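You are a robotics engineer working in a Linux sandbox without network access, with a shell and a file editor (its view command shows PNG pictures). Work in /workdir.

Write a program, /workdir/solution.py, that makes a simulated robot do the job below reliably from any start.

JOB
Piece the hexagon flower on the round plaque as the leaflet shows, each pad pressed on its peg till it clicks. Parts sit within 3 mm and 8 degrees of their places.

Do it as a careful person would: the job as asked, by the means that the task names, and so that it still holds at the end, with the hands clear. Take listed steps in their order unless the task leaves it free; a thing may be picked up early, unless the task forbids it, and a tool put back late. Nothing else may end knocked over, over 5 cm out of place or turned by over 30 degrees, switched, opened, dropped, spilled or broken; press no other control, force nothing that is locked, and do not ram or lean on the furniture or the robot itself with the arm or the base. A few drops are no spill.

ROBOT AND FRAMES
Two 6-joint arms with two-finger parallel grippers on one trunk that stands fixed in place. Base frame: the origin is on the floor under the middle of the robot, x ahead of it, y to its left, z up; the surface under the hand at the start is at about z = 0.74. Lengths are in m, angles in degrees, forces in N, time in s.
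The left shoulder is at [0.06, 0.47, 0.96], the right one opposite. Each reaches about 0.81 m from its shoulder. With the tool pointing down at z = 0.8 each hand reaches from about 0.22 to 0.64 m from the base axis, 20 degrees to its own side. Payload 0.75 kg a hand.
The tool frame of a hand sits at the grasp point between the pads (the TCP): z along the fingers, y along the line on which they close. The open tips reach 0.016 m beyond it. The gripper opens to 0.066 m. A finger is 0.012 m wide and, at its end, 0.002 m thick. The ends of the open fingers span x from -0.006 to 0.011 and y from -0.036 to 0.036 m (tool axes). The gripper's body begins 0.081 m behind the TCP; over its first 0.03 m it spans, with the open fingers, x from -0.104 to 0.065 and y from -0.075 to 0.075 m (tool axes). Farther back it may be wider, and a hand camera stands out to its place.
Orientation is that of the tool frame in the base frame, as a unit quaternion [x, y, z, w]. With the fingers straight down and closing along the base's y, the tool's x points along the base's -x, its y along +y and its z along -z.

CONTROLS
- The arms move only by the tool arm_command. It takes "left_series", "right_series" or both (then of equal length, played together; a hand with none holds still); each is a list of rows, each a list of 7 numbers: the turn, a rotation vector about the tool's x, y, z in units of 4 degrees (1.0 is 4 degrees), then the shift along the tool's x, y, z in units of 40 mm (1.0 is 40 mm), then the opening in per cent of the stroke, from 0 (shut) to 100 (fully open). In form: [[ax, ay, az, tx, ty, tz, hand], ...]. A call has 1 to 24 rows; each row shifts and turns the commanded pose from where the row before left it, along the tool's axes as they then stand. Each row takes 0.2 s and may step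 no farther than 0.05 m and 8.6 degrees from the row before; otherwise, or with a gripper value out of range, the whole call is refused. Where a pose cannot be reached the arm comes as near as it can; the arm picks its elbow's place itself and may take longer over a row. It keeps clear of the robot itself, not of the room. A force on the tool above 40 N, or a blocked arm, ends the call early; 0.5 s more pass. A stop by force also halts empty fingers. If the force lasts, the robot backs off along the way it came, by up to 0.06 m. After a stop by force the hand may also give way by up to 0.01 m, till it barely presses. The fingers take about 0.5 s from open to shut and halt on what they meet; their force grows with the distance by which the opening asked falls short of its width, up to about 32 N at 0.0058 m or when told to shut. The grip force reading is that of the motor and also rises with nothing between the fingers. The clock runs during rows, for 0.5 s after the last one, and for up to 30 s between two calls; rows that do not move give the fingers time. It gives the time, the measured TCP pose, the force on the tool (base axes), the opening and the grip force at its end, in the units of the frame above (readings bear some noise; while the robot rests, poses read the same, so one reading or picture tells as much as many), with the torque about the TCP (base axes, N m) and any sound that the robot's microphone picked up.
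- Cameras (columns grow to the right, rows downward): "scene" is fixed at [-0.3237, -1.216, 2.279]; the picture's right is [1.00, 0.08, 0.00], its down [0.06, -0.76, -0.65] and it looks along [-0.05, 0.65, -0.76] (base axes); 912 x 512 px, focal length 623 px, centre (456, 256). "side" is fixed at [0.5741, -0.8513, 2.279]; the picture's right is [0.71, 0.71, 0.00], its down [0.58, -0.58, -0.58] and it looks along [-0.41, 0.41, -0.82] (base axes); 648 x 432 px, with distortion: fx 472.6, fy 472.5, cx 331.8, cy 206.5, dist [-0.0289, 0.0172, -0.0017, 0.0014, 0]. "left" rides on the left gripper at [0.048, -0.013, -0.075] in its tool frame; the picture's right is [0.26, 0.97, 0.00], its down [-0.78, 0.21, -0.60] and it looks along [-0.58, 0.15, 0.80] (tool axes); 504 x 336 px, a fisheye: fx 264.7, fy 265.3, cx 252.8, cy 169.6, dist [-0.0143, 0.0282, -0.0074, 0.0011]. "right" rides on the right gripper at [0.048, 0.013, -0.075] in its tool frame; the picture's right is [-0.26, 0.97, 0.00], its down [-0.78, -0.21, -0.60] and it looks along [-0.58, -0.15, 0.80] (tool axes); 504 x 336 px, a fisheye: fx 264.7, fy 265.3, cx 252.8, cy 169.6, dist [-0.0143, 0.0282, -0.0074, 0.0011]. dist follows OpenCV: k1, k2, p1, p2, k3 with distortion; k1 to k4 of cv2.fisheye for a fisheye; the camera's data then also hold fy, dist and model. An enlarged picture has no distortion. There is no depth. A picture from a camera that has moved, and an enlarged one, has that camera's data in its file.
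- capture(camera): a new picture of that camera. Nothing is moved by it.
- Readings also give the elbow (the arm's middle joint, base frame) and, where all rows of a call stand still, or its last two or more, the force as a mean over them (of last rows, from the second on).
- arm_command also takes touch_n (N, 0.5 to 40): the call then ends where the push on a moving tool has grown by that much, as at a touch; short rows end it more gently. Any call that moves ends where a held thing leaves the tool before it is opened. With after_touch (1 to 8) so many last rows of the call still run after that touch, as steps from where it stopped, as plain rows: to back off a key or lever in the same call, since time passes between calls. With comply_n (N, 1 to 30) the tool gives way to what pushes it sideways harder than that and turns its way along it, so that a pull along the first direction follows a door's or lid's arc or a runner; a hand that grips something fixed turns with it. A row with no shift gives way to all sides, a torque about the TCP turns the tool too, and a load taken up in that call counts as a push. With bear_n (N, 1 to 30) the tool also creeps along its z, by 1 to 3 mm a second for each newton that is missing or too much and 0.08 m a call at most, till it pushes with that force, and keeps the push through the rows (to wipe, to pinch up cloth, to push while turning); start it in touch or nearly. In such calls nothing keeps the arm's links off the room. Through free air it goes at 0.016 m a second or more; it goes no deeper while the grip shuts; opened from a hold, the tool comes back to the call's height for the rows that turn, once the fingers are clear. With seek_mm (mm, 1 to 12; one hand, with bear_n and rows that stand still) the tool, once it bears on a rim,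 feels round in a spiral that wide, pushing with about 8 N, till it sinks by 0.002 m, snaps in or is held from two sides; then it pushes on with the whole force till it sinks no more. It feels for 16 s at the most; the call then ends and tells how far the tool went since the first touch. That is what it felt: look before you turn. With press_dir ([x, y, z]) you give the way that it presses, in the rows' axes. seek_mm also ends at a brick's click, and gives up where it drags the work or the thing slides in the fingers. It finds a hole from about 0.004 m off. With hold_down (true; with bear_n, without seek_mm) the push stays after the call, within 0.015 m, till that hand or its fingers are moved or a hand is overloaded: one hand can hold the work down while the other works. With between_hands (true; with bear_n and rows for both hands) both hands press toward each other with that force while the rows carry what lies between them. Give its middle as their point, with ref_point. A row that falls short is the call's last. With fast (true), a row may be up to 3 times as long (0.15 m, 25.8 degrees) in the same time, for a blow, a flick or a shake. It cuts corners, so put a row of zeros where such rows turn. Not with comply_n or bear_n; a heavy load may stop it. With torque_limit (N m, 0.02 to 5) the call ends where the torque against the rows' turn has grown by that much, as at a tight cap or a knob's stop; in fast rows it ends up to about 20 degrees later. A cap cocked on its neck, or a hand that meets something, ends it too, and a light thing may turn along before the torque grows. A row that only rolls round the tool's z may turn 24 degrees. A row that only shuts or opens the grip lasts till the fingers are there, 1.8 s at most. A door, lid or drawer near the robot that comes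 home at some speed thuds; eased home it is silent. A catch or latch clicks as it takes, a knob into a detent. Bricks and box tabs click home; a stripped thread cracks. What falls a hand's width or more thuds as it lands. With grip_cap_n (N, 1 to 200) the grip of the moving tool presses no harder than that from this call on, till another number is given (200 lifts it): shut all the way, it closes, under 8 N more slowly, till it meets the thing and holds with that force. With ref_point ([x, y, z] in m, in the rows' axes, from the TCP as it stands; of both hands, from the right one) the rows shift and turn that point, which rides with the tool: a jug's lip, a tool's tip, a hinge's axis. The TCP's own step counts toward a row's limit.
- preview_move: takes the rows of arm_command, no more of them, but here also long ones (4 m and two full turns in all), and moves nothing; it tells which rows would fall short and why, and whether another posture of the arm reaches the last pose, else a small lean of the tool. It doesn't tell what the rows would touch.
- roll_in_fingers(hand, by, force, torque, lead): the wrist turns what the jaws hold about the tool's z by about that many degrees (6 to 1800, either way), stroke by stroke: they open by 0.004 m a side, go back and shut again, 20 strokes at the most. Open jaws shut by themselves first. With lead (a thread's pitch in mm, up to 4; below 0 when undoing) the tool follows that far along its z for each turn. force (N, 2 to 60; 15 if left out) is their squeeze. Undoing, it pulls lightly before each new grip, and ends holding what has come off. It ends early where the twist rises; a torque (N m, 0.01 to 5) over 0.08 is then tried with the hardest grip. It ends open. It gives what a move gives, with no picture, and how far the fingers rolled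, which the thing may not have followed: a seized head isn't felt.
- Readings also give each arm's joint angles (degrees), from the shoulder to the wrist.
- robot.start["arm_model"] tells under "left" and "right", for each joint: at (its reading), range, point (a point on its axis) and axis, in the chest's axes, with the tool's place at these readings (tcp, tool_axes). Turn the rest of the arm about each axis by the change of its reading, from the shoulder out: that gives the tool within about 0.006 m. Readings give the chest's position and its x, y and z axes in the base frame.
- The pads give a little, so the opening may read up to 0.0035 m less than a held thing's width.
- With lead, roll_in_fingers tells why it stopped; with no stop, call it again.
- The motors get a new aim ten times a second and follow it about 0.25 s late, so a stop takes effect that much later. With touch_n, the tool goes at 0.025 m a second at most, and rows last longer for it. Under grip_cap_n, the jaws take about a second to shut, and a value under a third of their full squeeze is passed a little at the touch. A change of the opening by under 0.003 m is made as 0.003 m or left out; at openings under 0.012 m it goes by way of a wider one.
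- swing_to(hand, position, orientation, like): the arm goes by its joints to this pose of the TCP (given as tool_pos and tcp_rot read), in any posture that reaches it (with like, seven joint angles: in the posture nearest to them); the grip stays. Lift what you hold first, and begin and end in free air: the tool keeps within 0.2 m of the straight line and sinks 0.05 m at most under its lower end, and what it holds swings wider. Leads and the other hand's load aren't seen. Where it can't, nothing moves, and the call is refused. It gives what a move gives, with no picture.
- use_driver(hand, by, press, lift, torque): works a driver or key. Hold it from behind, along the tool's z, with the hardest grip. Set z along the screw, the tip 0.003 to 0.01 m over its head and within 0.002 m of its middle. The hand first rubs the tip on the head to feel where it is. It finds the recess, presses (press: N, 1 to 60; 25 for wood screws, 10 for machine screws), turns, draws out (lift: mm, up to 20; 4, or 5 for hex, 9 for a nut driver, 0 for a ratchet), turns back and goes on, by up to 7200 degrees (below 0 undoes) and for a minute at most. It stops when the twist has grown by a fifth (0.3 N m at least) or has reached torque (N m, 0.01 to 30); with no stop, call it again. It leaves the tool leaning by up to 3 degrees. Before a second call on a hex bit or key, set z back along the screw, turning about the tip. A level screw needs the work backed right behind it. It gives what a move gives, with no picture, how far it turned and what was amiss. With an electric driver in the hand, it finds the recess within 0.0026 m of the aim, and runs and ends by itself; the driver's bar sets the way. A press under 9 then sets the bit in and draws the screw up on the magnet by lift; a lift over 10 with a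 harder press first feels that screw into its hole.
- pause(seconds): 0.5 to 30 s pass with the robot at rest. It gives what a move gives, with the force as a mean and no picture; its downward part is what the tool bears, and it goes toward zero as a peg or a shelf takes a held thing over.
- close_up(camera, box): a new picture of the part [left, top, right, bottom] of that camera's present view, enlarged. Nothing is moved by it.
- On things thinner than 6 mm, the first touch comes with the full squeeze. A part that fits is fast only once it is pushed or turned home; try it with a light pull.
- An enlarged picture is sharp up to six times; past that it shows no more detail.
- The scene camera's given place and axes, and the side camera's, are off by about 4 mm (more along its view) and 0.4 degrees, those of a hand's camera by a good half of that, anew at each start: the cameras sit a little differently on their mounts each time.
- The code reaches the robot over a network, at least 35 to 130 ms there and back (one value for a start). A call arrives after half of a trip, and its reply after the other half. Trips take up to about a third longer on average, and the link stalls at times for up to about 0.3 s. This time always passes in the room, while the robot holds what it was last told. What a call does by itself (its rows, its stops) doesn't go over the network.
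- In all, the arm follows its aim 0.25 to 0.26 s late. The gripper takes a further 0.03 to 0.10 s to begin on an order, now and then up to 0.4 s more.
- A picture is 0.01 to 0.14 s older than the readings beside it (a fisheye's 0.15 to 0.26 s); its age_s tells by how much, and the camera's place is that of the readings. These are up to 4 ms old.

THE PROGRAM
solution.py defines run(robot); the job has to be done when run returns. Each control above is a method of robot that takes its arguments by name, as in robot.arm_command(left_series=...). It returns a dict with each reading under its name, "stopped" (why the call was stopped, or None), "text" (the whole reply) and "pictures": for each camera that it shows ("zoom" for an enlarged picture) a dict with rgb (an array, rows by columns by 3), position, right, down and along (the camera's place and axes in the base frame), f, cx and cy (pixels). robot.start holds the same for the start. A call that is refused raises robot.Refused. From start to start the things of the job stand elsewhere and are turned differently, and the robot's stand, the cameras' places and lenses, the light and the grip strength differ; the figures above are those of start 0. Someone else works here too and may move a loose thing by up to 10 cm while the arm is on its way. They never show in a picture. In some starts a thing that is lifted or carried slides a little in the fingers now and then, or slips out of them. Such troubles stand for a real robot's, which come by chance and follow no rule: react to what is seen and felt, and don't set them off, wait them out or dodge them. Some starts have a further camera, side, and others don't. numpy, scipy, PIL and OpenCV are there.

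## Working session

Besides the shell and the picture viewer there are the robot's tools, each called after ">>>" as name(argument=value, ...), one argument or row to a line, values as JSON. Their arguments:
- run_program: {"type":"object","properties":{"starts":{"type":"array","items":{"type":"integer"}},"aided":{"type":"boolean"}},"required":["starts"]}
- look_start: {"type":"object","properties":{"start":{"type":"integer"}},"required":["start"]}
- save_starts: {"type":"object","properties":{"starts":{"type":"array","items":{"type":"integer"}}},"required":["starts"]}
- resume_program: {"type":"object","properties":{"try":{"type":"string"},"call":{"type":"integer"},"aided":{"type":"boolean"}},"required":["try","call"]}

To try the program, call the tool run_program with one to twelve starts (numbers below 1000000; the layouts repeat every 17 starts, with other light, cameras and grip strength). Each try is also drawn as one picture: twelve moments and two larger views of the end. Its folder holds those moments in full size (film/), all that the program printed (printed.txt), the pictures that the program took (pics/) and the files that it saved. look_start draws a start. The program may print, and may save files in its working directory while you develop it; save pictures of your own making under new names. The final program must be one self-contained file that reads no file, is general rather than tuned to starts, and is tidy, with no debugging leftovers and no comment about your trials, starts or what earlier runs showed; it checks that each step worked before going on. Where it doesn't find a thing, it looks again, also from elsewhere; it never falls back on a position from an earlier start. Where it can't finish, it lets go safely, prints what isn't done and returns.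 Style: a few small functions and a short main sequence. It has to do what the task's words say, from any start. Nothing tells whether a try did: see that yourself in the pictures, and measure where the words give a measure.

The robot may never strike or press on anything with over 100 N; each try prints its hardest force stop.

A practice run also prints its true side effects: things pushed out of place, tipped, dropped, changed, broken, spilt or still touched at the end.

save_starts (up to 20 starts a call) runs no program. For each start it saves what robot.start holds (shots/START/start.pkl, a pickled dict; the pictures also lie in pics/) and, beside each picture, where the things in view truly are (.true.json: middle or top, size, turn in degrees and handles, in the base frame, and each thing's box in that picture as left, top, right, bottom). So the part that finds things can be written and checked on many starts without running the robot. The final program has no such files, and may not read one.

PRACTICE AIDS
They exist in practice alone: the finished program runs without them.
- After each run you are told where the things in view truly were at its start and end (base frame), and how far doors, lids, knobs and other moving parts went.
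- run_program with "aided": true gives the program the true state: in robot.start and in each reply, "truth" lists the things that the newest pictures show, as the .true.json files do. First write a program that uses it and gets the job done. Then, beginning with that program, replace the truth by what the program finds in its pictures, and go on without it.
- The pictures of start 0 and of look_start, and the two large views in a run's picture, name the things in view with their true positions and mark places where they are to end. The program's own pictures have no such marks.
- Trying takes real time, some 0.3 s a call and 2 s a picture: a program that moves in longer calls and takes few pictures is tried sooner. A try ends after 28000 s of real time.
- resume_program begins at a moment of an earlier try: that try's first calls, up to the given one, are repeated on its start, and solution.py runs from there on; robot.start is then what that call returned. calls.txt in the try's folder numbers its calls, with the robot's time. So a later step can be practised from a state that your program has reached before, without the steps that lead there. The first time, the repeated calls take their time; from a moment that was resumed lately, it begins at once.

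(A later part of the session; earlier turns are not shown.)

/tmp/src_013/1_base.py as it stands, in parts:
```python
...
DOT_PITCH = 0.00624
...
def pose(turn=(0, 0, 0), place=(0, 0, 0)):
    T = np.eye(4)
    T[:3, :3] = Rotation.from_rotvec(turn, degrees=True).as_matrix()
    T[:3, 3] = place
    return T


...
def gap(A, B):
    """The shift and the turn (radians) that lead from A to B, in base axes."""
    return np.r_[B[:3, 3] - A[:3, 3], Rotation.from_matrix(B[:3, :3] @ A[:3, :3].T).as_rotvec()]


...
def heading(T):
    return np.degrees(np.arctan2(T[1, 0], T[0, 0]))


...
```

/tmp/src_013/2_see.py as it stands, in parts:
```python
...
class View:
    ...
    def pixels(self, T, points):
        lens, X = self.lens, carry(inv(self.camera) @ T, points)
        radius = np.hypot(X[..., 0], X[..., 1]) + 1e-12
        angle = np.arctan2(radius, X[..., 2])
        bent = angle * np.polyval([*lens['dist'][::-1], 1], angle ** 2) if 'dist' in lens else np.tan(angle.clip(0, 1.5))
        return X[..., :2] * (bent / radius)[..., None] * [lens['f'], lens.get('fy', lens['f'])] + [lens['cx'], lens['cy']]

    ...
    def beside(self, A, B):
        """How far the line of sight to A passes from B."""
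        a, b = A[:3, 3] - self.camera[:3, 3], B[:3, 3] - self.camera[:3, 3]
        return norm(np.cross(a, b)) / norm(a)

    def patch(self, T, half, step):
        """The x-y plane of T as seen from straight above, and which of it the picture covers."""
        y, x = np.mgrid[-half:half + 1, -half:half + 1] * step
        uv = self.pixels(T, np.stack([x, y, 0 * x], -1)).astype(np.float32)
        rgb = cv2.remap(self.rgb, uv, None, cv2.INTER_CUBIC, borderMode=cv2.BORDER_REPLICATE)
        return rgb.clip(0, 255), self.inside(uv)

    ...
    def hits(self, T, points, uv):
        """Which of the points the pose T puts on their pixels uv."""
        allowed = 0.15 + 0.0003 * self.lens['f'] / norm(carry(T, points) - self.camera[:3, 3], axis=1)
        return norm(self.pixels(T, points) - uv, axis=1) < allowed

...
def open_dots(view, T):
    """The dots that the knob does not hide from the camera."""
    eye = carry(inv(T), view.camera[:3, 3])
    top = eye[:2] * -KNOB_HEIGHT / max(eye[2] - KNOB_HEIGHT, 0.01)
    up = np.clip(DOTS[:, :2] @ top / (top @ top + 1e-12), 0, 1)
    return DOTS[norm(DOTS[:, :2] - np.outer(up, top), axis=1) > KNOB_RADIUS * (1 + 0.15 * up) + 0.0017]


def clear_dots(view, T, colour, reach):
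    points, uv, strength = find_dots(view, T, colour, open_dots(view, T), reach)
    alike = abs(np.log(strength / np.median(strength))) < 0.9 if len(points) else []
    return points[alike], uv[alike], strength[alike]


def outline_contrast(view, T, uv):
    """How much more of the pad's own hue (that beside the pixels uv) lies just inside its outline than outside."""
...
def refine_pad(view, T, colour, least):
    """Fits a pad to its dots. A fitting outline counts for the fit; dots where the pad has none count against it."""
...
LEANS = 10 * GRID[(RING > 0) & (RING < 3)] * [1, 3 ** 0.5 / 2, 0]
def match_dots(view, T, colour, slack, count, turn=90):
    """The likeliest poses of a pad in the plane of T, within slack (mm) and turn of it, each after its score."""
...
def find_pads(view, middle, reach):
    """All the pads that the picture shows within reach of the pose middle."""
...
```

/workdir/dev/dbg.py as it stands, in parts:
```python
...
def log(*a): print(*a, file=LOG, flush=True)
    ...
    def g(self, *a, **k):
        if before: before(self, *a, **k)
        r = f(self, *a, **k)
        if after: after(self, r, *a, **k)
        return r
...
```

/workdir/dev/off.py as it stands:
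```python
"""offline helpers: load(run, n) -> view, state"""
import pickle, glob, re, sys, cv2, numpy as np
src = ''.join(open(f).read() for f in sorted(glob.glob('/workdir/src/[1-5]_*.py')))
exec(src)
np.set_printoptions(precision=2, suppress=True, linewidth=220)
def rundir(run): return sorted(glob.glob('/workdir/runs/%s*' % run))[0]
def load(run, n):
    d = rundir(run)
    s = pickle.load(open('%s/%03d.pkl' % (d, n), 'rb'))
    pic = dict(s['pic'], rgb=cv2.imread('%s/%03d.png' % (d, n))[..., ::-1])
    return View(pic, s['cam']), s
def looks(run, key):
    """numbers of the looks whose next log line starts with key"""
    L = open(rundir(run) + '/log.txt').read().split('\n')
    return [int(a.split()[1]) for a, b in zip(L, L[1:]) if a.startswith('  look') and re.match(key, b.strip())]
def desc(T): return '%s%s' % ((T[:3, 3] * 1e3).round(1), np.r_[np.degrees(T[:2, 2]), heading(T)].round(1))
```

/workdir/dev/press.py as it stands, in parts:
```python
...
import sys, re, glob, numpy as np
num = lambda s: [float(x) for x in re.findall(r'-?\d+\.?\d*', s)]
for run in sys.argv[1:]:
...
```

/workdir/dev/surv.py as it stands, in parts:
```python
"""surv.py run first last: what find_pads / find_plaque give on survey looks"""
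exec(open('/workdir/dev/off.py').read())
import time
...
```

View /workdir/v/a.png

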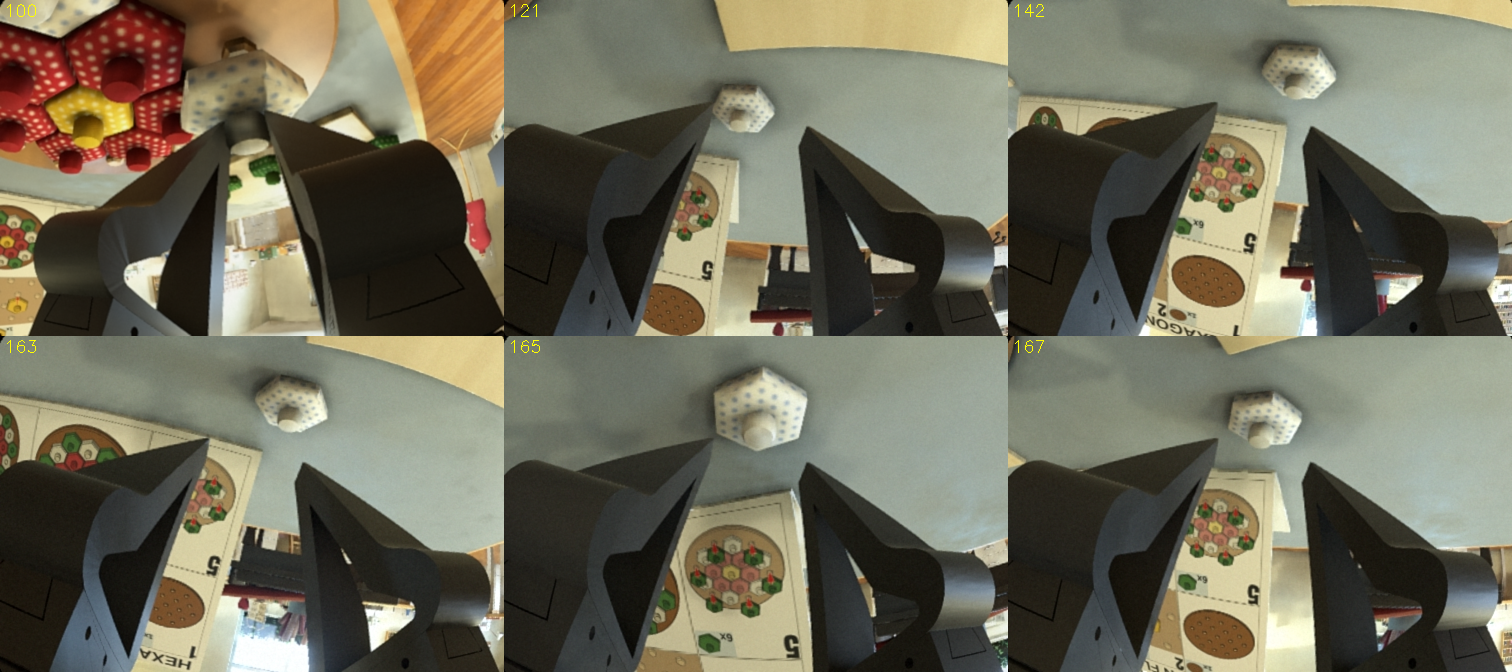

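```bash
cd /workdir; export OMP_NUM_THREADS=1 OPENBLAS_NUM_THREADS=1; cat > /tmp/w.py <<'EOF'
exec(open('/workdir/dev/off.py').read())
tiles=[]
for n in (121,142,163,164,165,167,192,213):
    v,s=load('013_start12',n); m=pose((0,0,-37),(0.712,0.275,0.754))
    res=[(p,sc) for sc,P in match_dots(v,m,'white',25,6,turn=10) for p in [refine_pad(v,P,'white',8)] if p]
    p,sc=max(res,key=lambda r:r[0].score)
    pts,uv,st=clear_dots(v,p.pose,'white',0.0016)
    got=find_pads(v,pose(place=(0.709,0.255,0.754)),0.05)
    oc=outline_contrast(v,p.pose,v.pixels(p.pose,pts-np.sign(pts)*[DOT_PITCH/2,0,0]))
    print(n,'match %.2f score %.0f'%(sc,p.score),desc(p.pose),'open',len(open_dots(v,p.pose)),'clear',len(pts),'hits',v.hits(p.pose,pts,uv).sum(),'outline %.2f'%oc,'| got',[('%.0f'%q.score,desc(q.pose)) for q in got])
    rgb,seen=v.patch(p.pose,100,0.0004); rgb=rgb[...,::-1].astype(np.uint8).copy()
    for x,y,_ in pts: cv2.circle(rgb,(round(100+x/.0004),round(100+y/.0004)),2,(0,0,255),-1)
    tiles.append(rgb)
cv2.imwrite('/workdir/v/a.png',np.hstack(tiles))
EOF
python3 /tmp/w.py
```

```text
121 match 0.97 score 14 [709.7 270.2 754.2][ -0.6   0.4 -38.7] open 22 clear 20 hits 18 outline 0.03 | got [('14', '[709.7 270.2 754.2][ -0.6   0.4 -38.7]')]
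142 match 1.03 score 17 [713.2 277.  756.4][ -1.3  -1.1 -37.9] open 23 clear 19 hits 19 outline 0.13 | got []
163 match 0.92 score 15 [711.7 280.1 754.2][ -1.   -1.5 -37.4] open 22 clear 19 hits 19 outline 0.06 | got [('15', '[711.7 280.1 754.2][ -1.   -1.5 -37.4]')]
164 match 1.01 score 13 [710.9 274.6 753.7][ -0.4  -1.  -38.5] open 23 clear 23 hits 21 outline 0.06 | got [('13', '[710.9 274.6 753.7][ -0.4  -1.  -38.5]')]
165 match 1.13 score 15 [710.2 273.1 755.6][ -0.1  -0.8 -39.7] open 24 clear 24 hits 23 outline -0.01 | got [('15', '[710.2 273.1 755.6][ -0.   -0.8 -39.7]')]
167 match 0.95 score 11 [714.6 274.5 756. ][ -0.5  -0.8 -36.9] open 24 clear 23 hits 22 outline -0.17 | got []
192 match 1.01 score 15 [713.9 271.3 757.3][ -0.1   1.  -37. ] open 23 clear 22 hits 20 outline -0.00 | got [('15', '[713.9 271.3 757.3][ -0.1   1.  -37. ]')]
213 match 1.03 score 15 [713.7 273.6 756. ][ -1.2   0.4 -36.7] open 23 clear 19 hits 19 outline 0.06 | got [('15', '[713.7 273.6 756. ][ -1.2   0.4 -36.7]')]
```

View /workdir/v/a.png

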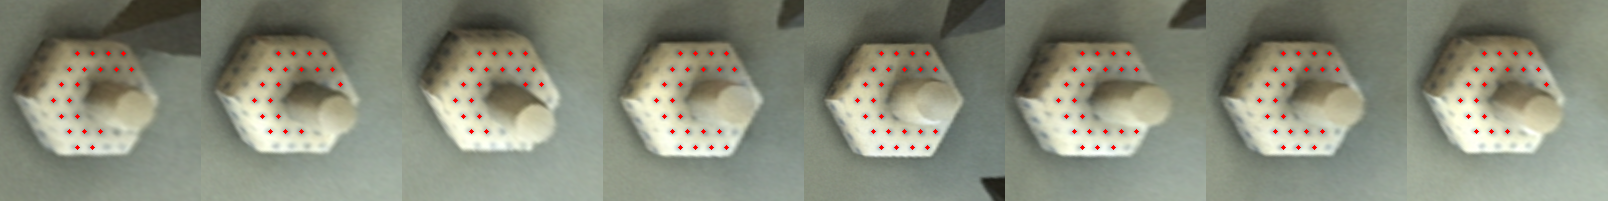

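```bash
cd /workdir; export OMP_NUM_THREADS=1 OPENBLAS_NUM_THREADS=1; cat > dev/bench_pad.py <<'EOF'
"""caches candidate pad fits (true and wrong) for take looks and held looks -> dev/cands_K.pkl"""
exec(open('/workdir/dev/off.py').read())
num = lambda s: [float(x) for x in re.findall(r'-?\d+\.?\d*', s)]
def logged(l):
    a = num(l[l.index('['):]); up = np.radians(a[3:5]); return pose(np.degrees([-up[1], up[0], 0]), np.array(a[:3]) / 1000) @ pose((0, 0, a[5]))
K = int(sys.argv[1]); out = []; rng = np.random.default_rng(K)
runs = ['013_start12', '013_start21', '013_start33', '013_start0', '013_start5', '013_start7', '013_start8', '013_start14', '011_start16', '011_start10'][K::2]
for run in runs:
    L = open(rundir(run) + '/log.txt').read().split('\n')
    for i, l in enumerate(L):
        if l.startswith('PLAN'): colour, tilt = l.split()[2], float(l.split('tilt')[1].split()[0])
        if not l.startswith('  look') or i + 2 >= len(L): continue
        n = int(l.split()[1]); kind = 'pad' if L[i + 1].startswith('    pad') else 'held' if L[i + 2].startswith('    held') else None
        hard = run == '013_start12' and n in (121, 142, 163, 164, 165, 166, 167, 192)
        if not hard and (kind is None or rng.random() > (0.25 if colour != 'white' and tilt < 20 else 1)): continue
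        v, s = load(run, n)
        if hard: kind, G = 'pad', pose((0, 0, -37), (0.712, 0.275, 0.754))
        elif kind == 'pad': G = logged(L[i + 1])
        else: G = s['at'] @ s['held'][0]
        least = 6 if kind == 'held' else 12
        fits = [p for p in (refine_pad(v, P, colour, least) for _, P in [(0, G)] + match_dots(v, G, colour, 12, 3, turn=8)) if p]
        if not fits: print('none', run, n); continue
        true = max(fits, key=lambda p: p.score)
        planes = [true.pose] + [true.pose @ pose(t) for t in LEANS[::2]]
        gs = sorted((g for P in planes for g in match_dots(v, P, colour, 12, 4, turn=30 if kind == 'held' else 90)), key=lambda g: -g[0])[:14]
        wrong = [p for p in (refine_pad(v, P, colour, least) for _, P in gs) if p and (norm(gap(p.pose, true.pose)[:3]) > 0.002 and v.beside(p.pose, true.pose) > 0.0015 or abs((heading(inv(p.pose) @ true.pose) + 90) % 180 - 90) > 10)]
        out.append((run, n, kind, colour, tilt, tuple(true), [tuple(p) for p in wrong]))
pickle.dump(out, open('/workdir/dev/cands_%d.pkl' % K, 'wb')); print(len(out))
EOF
time (python3 dev/bench_pad.py 0 & python3 dev/bench_pad.py 1; wait)
```

```text
243
263
real	3m37.241s
user	6m40.085s
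sys	0m0.619s
```

```bash
cd /workdir; ls; wc -l src/*.py dev/*.py; cat mk.sh
```

```text
__pycache__
dev
mk.sh
pics
runs
shots
solution.py
src
start0
v
   85 src/1_base.py
  208 src/2_see.py
  150 src/3_plaque.py
  219 src/4_arm.py
  328 src/5_job.py
   39 dev/base.py
   28 dev/bench_pad.py
   26 dev/bench_plaque.py
   67 dev/dbg.py
   19 dev/e1.py
   21 dev/e2.py
   30 dev/e3.py
   45 dev/e4.py
   42 dev/e_steer.py
   12 dev/e_survey.py
    5 dev/ed.py
   40 dev/fit_fingers.py
   27 dev/geo.py
  115 dev/hand.py
   24 dev/kin.py
   11 dev/mont.py
   16 dev/off.py
   14 dev/ov.py
   16 dev/press.py
   21 dev/surv.py
  221 dev/vis.py
 1829 total
#!/bin/bash
cd /workdir; cat src/[1-5]_*.py > solution.py; [ "$1" = dbg ] && cat dev/dbg.py >> solution.py; python3 -m py_compile solution.py && wc -l solution.py
```

```bash
cd /workdir; cat src/1_base.py src/2_see.py
```

```text
"""Pieces the hexagon flower on the plaque.

The hand cameras find the pads by their printed dots and the plaque by its rim, its pegs and the pads already on it.
Each pad is taken by its knob, lined up with its peg by sight and pressed down until it clicks.
Poses are 4 x 4 matrices in the base frame; lengths are in m, angles in degrees, forces in N.
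"""
import re
from collections import namedtuple
from itertools import product

import cv2
import numpy as np
from numpy.linalg import inv, norm
from scipy import ndimage
from scipy.optimize import least_squares, linear_sum_assignment
from scipy.spatial.transform import Rotation

# A pad's frame lies in the middle of its top face, with two corners on x. Its dots stand in staggered rows.
PAD_TOP = 0.760
PAD_WIDTH, PAD_HEIGHT = 0.046, 0.012
CORNERS = np.array([(np.cos(a), np.sin(a), 0) for a in np.arange(6) * np.pi / 3]) / np.cos(np.pi / 6)
KNOB_RADIUS, KNOB_HEIGHT = 0.0082, 0.014
DOT_PITCH = 0.00624
GRID = np.array([(i + j / 2, j, 0) for i in range(-4, 5) for j in range(-4, 5) if abs(i + j) <= 4])
RING = np.maximum(abs(GRID[:, 1]), abs(GRID[:, 0]) + abs(GRID[:, 1]) / 2)
DOTS = DOT_PITCH * GRID[(RING == 2) | (RING == 3)]
NO_DOTS = DOT_PITCH * GRID[(RING < 2) | (RING > 3)]

# The plaque's frame lies on top of its middle peg. SITES and COLOURS are in the leaflet's order.
PEG_TOP = 0.762
PLAQUE_RADIUS, CHAMFER, PEG_HEIGHT = 0.13, 0.0027, 0.006
SPOKES = np.array([(np.cos(a), np.sin(a), 0) for a in np.arange(72) * np.pi / 36])
SITES = 0.048 * np.array(sorted(GRID[RING <= 2] * [1, 3 ** 0.5 / 2, 0], key=lambda site: round(norm(site), 2)))
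COLOURS = ['yellow'] + 6 * ['red'] + 6 * ['white'] + 6 * ['green']
SEATED = 0.007  # how far the top of a pad that is clicked home lies over its peg's top

Pad = namedtuple('Pad', 'pose colour score')


# ---------------------------------------------------------------- poses

def pose(turn=(0, 0, 0), place=(0, 0, 0)):
    T = np.eye(4)
    T[:3, :3] = Rotation.from_rotvec(turn, degrees=True).as_matrix()
    T[:3, 3] = place
    return T


def carry(T, points):
    return np.asarray(points, float) @ T[:3, :3].T + T[:3, 3]


def raised(T, height):
    return pose(place=(0, 0, height)) @ T


def gap(A, B):
    """The shift and the turn (radians) that lead from A to B, in base axes."""
    return np.r_[B[:3, 3] - A[:3, 3], Rotation.from_matrix(B[:3, :3] @ A[:3, :3].T).as_rotvec()]


def apart(A, B):
    return norm(A[:2, 3] - B[:2, 3])


def lean(T):
    return np.degrees(np.arccos(min(1, abs(T[2, 2]))))


def heading(T):
    return np.degrees(np.arctan2(T[1, 0], T[0, 0]))


def fit_pose(T, misfit, hold):
    """The pose near T that makes most of the values of misfit(pose) small; hold is the cost of a mm or degree."""
    def moved(v):
        return T @ pose(v[:3], v[3:] / 1000)
    return moved(least_squares(lambda v: np.r_[misfit(moved(v)), hold * v], np.zeros(6), loss='cauchy', f_scale=0.5).x)


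def seat(site, sixths=0):
    """The pose, on the plaque, of a pad that is clicked home at this site."""
    return pose((0, 0, 30 + 60 * sixths), SITES[site] + [0, 0, SEATED])


# ---------------------------------------------------------------- pictures

class View:
    """A picture from a hand's camera (a fisheye, or an enlarged part without distortion), with that camera's pose."""

    def __init__(self, picture, camera):
        self.lens, self.camera = picture, camera
        self.rgb = picture['rgb'].astype(np.float32)
        self.rgb *= max(1, 230 / np.percentile(self.rgb.max(-1), 99.5))
        self.hue = np.log(self.rgb + 10) - np.log(self.rgb + 10).mean(-1, keepdims=True)

    def pixels(self, T, points):
        lens, X = self.lens, carry(inv(self.camera) @ T, points)
        radius = np.hypot(X[..., 0], X[..., 1]) + 1e-12
        angle = np.arctan2(radius, X[..., 2])
        bent = angle * np.polyval([*lens['dist'][::-1], 1], angle ** 2) if 'dist' in lens else np.tan(angle.clip(0, 1.5))
        return X[..., :2] * (bent / radius)[..., None] * [lens['f'], lens.get('fy', lens['f'])] + [lens['cx'], lens['cy']]

    def inside(self, uv):
        return (uv > 3).all(-1) & (uv < np.array(self.rgb.shape[1::-1]) - 4).all(-1)

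    def beside(self, A, B):
        """How far the line of sight to A passes from B."""
        a, b = A[:3, 3] - self.camera[:3, 3], B[:3, 3] - self.camera[:3, 3]
        return norm(np.cross(a, b)) / norm(a)

    def patch(self, T, half, step):
        """The x-y plane of T as seen from straight above, and which of it the picture covers."""
        y, x = np.mgrid[-half:half + 1, -half:half + 1] * step
        uv = self.pixels(T, np.stack([x, y, 0 * x], -1)).astype(np.float32)
        rgb = cv2.remap(self.rgb, uv, None, cv2.INTER_CUBIC, borderMode=cv2.BORDER_REPLICATE)
        return rgb.clip(0, 255), self.inside(uv)

    def misses(self, T, points, uv):
        return (self.pixels(T, points) - uv).ravel()

    def hits(self, T, points, uv):
        """Which of the points the pose T puts on their pixels uv."""
        allowed = 0.15 + 0.0003 * self.lens['f'] / norm(carry(T, points) - self.camera[:3, 3], axis=1)
        return norm(self.pixels(T, points) - uv, axis=1) < allowed

    def colour(self, T, points):
        uv = self.pixels(T, points)
        uv = uv[self.inside(uv)].round().astype(int)
        if not len(uv):
            return None
        r, g, b = np.median(self.rgb[uv[:, 1], uv[:, 0]], axis=0) + 1
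        if r > 1.7 * g and g < 1.9 * b:
            return 'red'
        if g > 1.15 * r and g > 1.3 * b:
            return 'green'
        return 'yellow' if g > 2 * b else 'white'


def blur(image, sigma):
    return cv2.GaussianBlur(image, (0, 0), sigma)


def shade(rgb):
    return np.log(rgb + 20).mean(-1)


def peak(scores):
    """The top of a square score map, from its middle; None if it lies on the border or on a ridge."""
    j, i = np.unravel_index(scores.argmax(), scores.shape)
    if not 0 < min(i, j) <= max(i, j) < len(scores) - 1:
        return None
    c = scores[j - 1:j + 2, i - 1:i + 2]
    xx, yy, xy = c[1] @ [1, -2, 1], c[:, 1] @ [1, -2, 1], (c[0, 0] + c[2, 2] - c[0, 2] - c[2, 0]) / 4
    if xx * yy - xy ** 2 <= 0.1 * (xx + yy) ** 2:
        return None
    shift = np.linalg.solve([[xx, xy], [xy, yy]], [c[1, 0] - c[1, 2], c[0, 1] - c[2, 1]]) / 2
    return [i, j] + shift.clip(-1, 1) - len(scores) // 2


# ---------------------------------------------------------------- seeing pads

def spottiness(rgb, step, colour):
    """How much each pixel stands out as a dot: dark on white pads, pale on the others."""
    level = -np.log(rgb[..., 0] + 20) if colour == 'white' else np.log(rgb[..., 2] + 20)
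    return blur(level, 0.0008 / step) - blur(level, 0.002 / step)


def find_dots(view, T, colour, points, reach):
    """Those of the points on a pad that have a dot within reach, with the dots' pixels and strengths."""
    step, half = 0.0004, 82
    rgb, seen = view.patch(T, half, step)
    spots, light = spottiness(rgb, step, colour), blur(rgb.max(-1), 1) * seen
    k, found = round(reach / step), []
    for point in points:
        i, j = np.round(point[:2] / step).astype(int) + half
        window = spots[j - k:j + k + 1, i - k:i + k + 1]
        top = peak(window)
        if top is not None and window.max() > 0.008:
            x, y = top + [i, j]
            around = light[round(y) - 5:round(y) + 6, round(x) - 5:round(x) + 6]
            if around.min() > 0.62 * np.median(around):
                found.append([*point, (x - half) * step, (y - half) * step, 0, window.max()])
    found = np.reshape(found, (-1, 7))
    return found[:, :3], view.pixels(T, found[:, 3:6]), found[:, 6]


def open_dots(view, T):
    """The dots that the knob does not hide from the camera."""
    eye = carry(inv(T), view.camera[:3, 3])
    top = eye[:2] * -KNOB_HEIGHT / max(eye[2] - KNOB_HEIGHT, 0.01)
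    up = np.clip(DOTS[:, :2] @ top / (top @ top + 1e-12), 0, 1)
    return DOTS[norm(DOTS[:, :2] - np.outer(up, top), axis=1) > KNOB_RADIUS * (1 + 0.15 * up) + 0.0017]


def clear_dots(view, T, colour, reach):
    points, uv, strength = find_dots(view, T, colour, open_dots(view, T), reach)
    alike = abs(np.log(strength / np.median(strength))) < 0.9 if len(points) else []
    return points[alike], uv[alike], strength[alike]


def outline_contrast(view, T, uv):
    """How much more of the pad's own hue (that beside the pixels uv) lies just inside its outline than outside."""
    layers = np.zeros(view.rgb.shape[:2], np.uint8)
    for layer, grown in enumerate((0.0025, 0, -0.0025), 1):
        corners = np.r_[CORNERS * (PAD_WIDTH / 2 + grown) + [0, 0, grown - 0.0015],
                        CORNERS * (PAD_WIDTH / 2 + grown) - [0, 0, grown + PAD_HEIGHT]]
        hull = cv2.convexHull(np.round(8 * view.pixels(T, corners)).astype(np.int32))
        cv2.fillConvexPoly(layers, hull, layer, shift=3)
    own = np.median(view.hue[tuple(uv.round().astype(int).T[::-1])], axis=0)
    outer, inner = (np.exp(-(norm(view.hue[layers == layer] - own, axis=1) / (0.06 + 0.4 * norm(own))) ** 2)
                    for layer in (1, 2))
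    return (inner.sum() / (len(inner) + 1)) - (outer.sum() / (len(outer) + 1))


def refine_pad(view, T, colour, least):
    """Fits a pad to its dots. A fitting outline counts for the fit; dots where the pad has none count against it."""
    for reach in (0.0028, 0.002, 0.0016):
        points, uv, strength = clear_dots(view, T, colour, reach)
        if len(points) < least:
            return None
        T = fit_pose(T, lambda T: view.misses(T, points, uv), 0.02)
    good = view.hits(T, points, uv)
    between = points[good] - np.sign(points[good]) * [DOT_PITCH / 2, 0, 0]
    if good.sum() < least or view.colour(T, between) != colour:
        return None
    full, stray = np.percentile(strength[good], 60), find_dots(view, T, colour, NO_DOTS, 0.0012)[2]
    dots = (strength[good] / full).clip(0, 1).sum() - ((stray / full).clip(0, 1) ** 2).sum()
    between = view.pixels(T, between)
    return Pad(T, colour, dots + 20 * outline_contrast(view, T, between[view.inside(between)]))


def dot_stencil(angle):
    stencil, line = np.zeros((49, 49), np.float32), np.arange(-24, 25)
    for shift, weight in ((0, 1), (DOT_PITCH / 2, -0.5), (-DOT_PITCH / 2, -0.5)):
        for x, y, _ in 1000 * carry(pose((0, 0, angle)), DOTS + [shift, 0, 0]):
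            stencil += weight * np.outer((1 - abs(line - y)).clip(0), (1 - abs(line - x)).clip(0))
    return stencil.ravel() / len(DOTS)


ANGLES = np.arange(-90, 90, 5)
STENCILS = np.array([dot_stencil(angle) for angle in ANGLES]).T
LEANS = 10 * GRID[(RING > 0) & (RING < 3)] * [1, 3 ** 0.5 / 2, 0]


def match_dots(view, T, colour, slack, count, turn=90):
    """The likeliest poses of a pad in the plane of T, within slack (mm) and turn of it, each after its score."""
    rgb, seen = view.patch(T, 24 + slack, 0.001)
    spots = spottiness(rgb, 0.001, colour) * seen
    usual = np.median(abs(spots[slack + 4:-slack - 4, slack + 4:-slack - 4]))
    spots = np.tanh(spots / (1.5 * usual + 0.004)).astype(np.float32)
    windows = np.lib.stride_tricks.sliding_window_view(spots, (49, 49)).reshape(2 * slack + 1, -1, 49 * 49)
    scores = windows @ STENCILS * (abs(ANGLES) <= turn)
    tops = np.argwhere((scores == ndimage.maximum_filter(scores, 5, mode='nearest')) & (scores > 0.3))
    return [(scores[j, i, a], T @ pose((0, 0, ANGLES[a]), ((i - slack) / 1000, (j - slack) / 1000, 0)))
            for j, i, a in sorted(tops, key=lambda top: -scores[tuple(top)])[:count]]


def best_pad(view, guesses, colour, least):
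    fits = [refine_pad(view, T, colour, least) for _, T in guesses]
    return max(filter(None, fits), key=lambda pad: pad.score, default=None)


def fit_pad(view, T, colour):
    """The pad near T, which may lean or lie somewhat higher or lower."""
    pad = best_pad(view, match_dots(view, T, colour, 12, 2), colour, 12)
    if not pad or pad.score < 26:
        ray = (T[:3, 3] - view.camera[:3, 3]) / (view.camera[2, 3] - T[2, 3])
        planes = [T @ pose(turn) for turn in LEANS] + [pose(place=ray * down) @ T for down in (-0.012, 0.012)]
        guesses = sorted((g for plane in planes for g in match_dots(view, plane, colour, 15, 1)), key=lambda g: -g[0])
        guesses = [g for g in guesses[:4] if g[0] > 0.6] + ([(0, pad.pose)] if pad else [])
        pad = best_pad(view, guesses, colour, 12)
    return pad and best_pad(view, [(0, pad.pose)] + match_dots(view, pad.pose, colour, 8, 3), colour, 12)


def find_pads(view, middle, reach):
    """All the pads that the picture shows within reach of the pose middle."""
    half, plane = int(1000 * reach), pose(place=middle[:3, 3])
    rgb, seen = view.patch(plane, half, 0.001)
    level = blur(shade(rgb), 1.0)
    xx, yy, xy = (cv2.Sobel(level, -1, *order, ksize=3) for order in ((2, 0), (0, 2), (1, 1)))
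    blobs = np.sqrt(np.maximum(0, xx * yy - xy ** 2 - 0.1 * (xx + yy) ** 2))
    dotted = blur(np.tanh(blobs / 0.05) * seen * (rgb.max(-1) > 50), 11)
    pads = []
    for j, i in np.argwhere((dotted == ndimage.maximum_filter(dotted, 35)) & (dotted > 0.08)):
        T = plane @ pose(place=((i - half) / 1000, (j - half) / 1000, 0))
        colour = view.colour(T, 0.6 * DOTS)
        pad = colour and fit_pad(view, T, colour)
        if pad and pad.score > 13 and all(apart(pad.pose, other.pose) > 0.03 for other in pads):
            pads.append(pad)
    return pads
```

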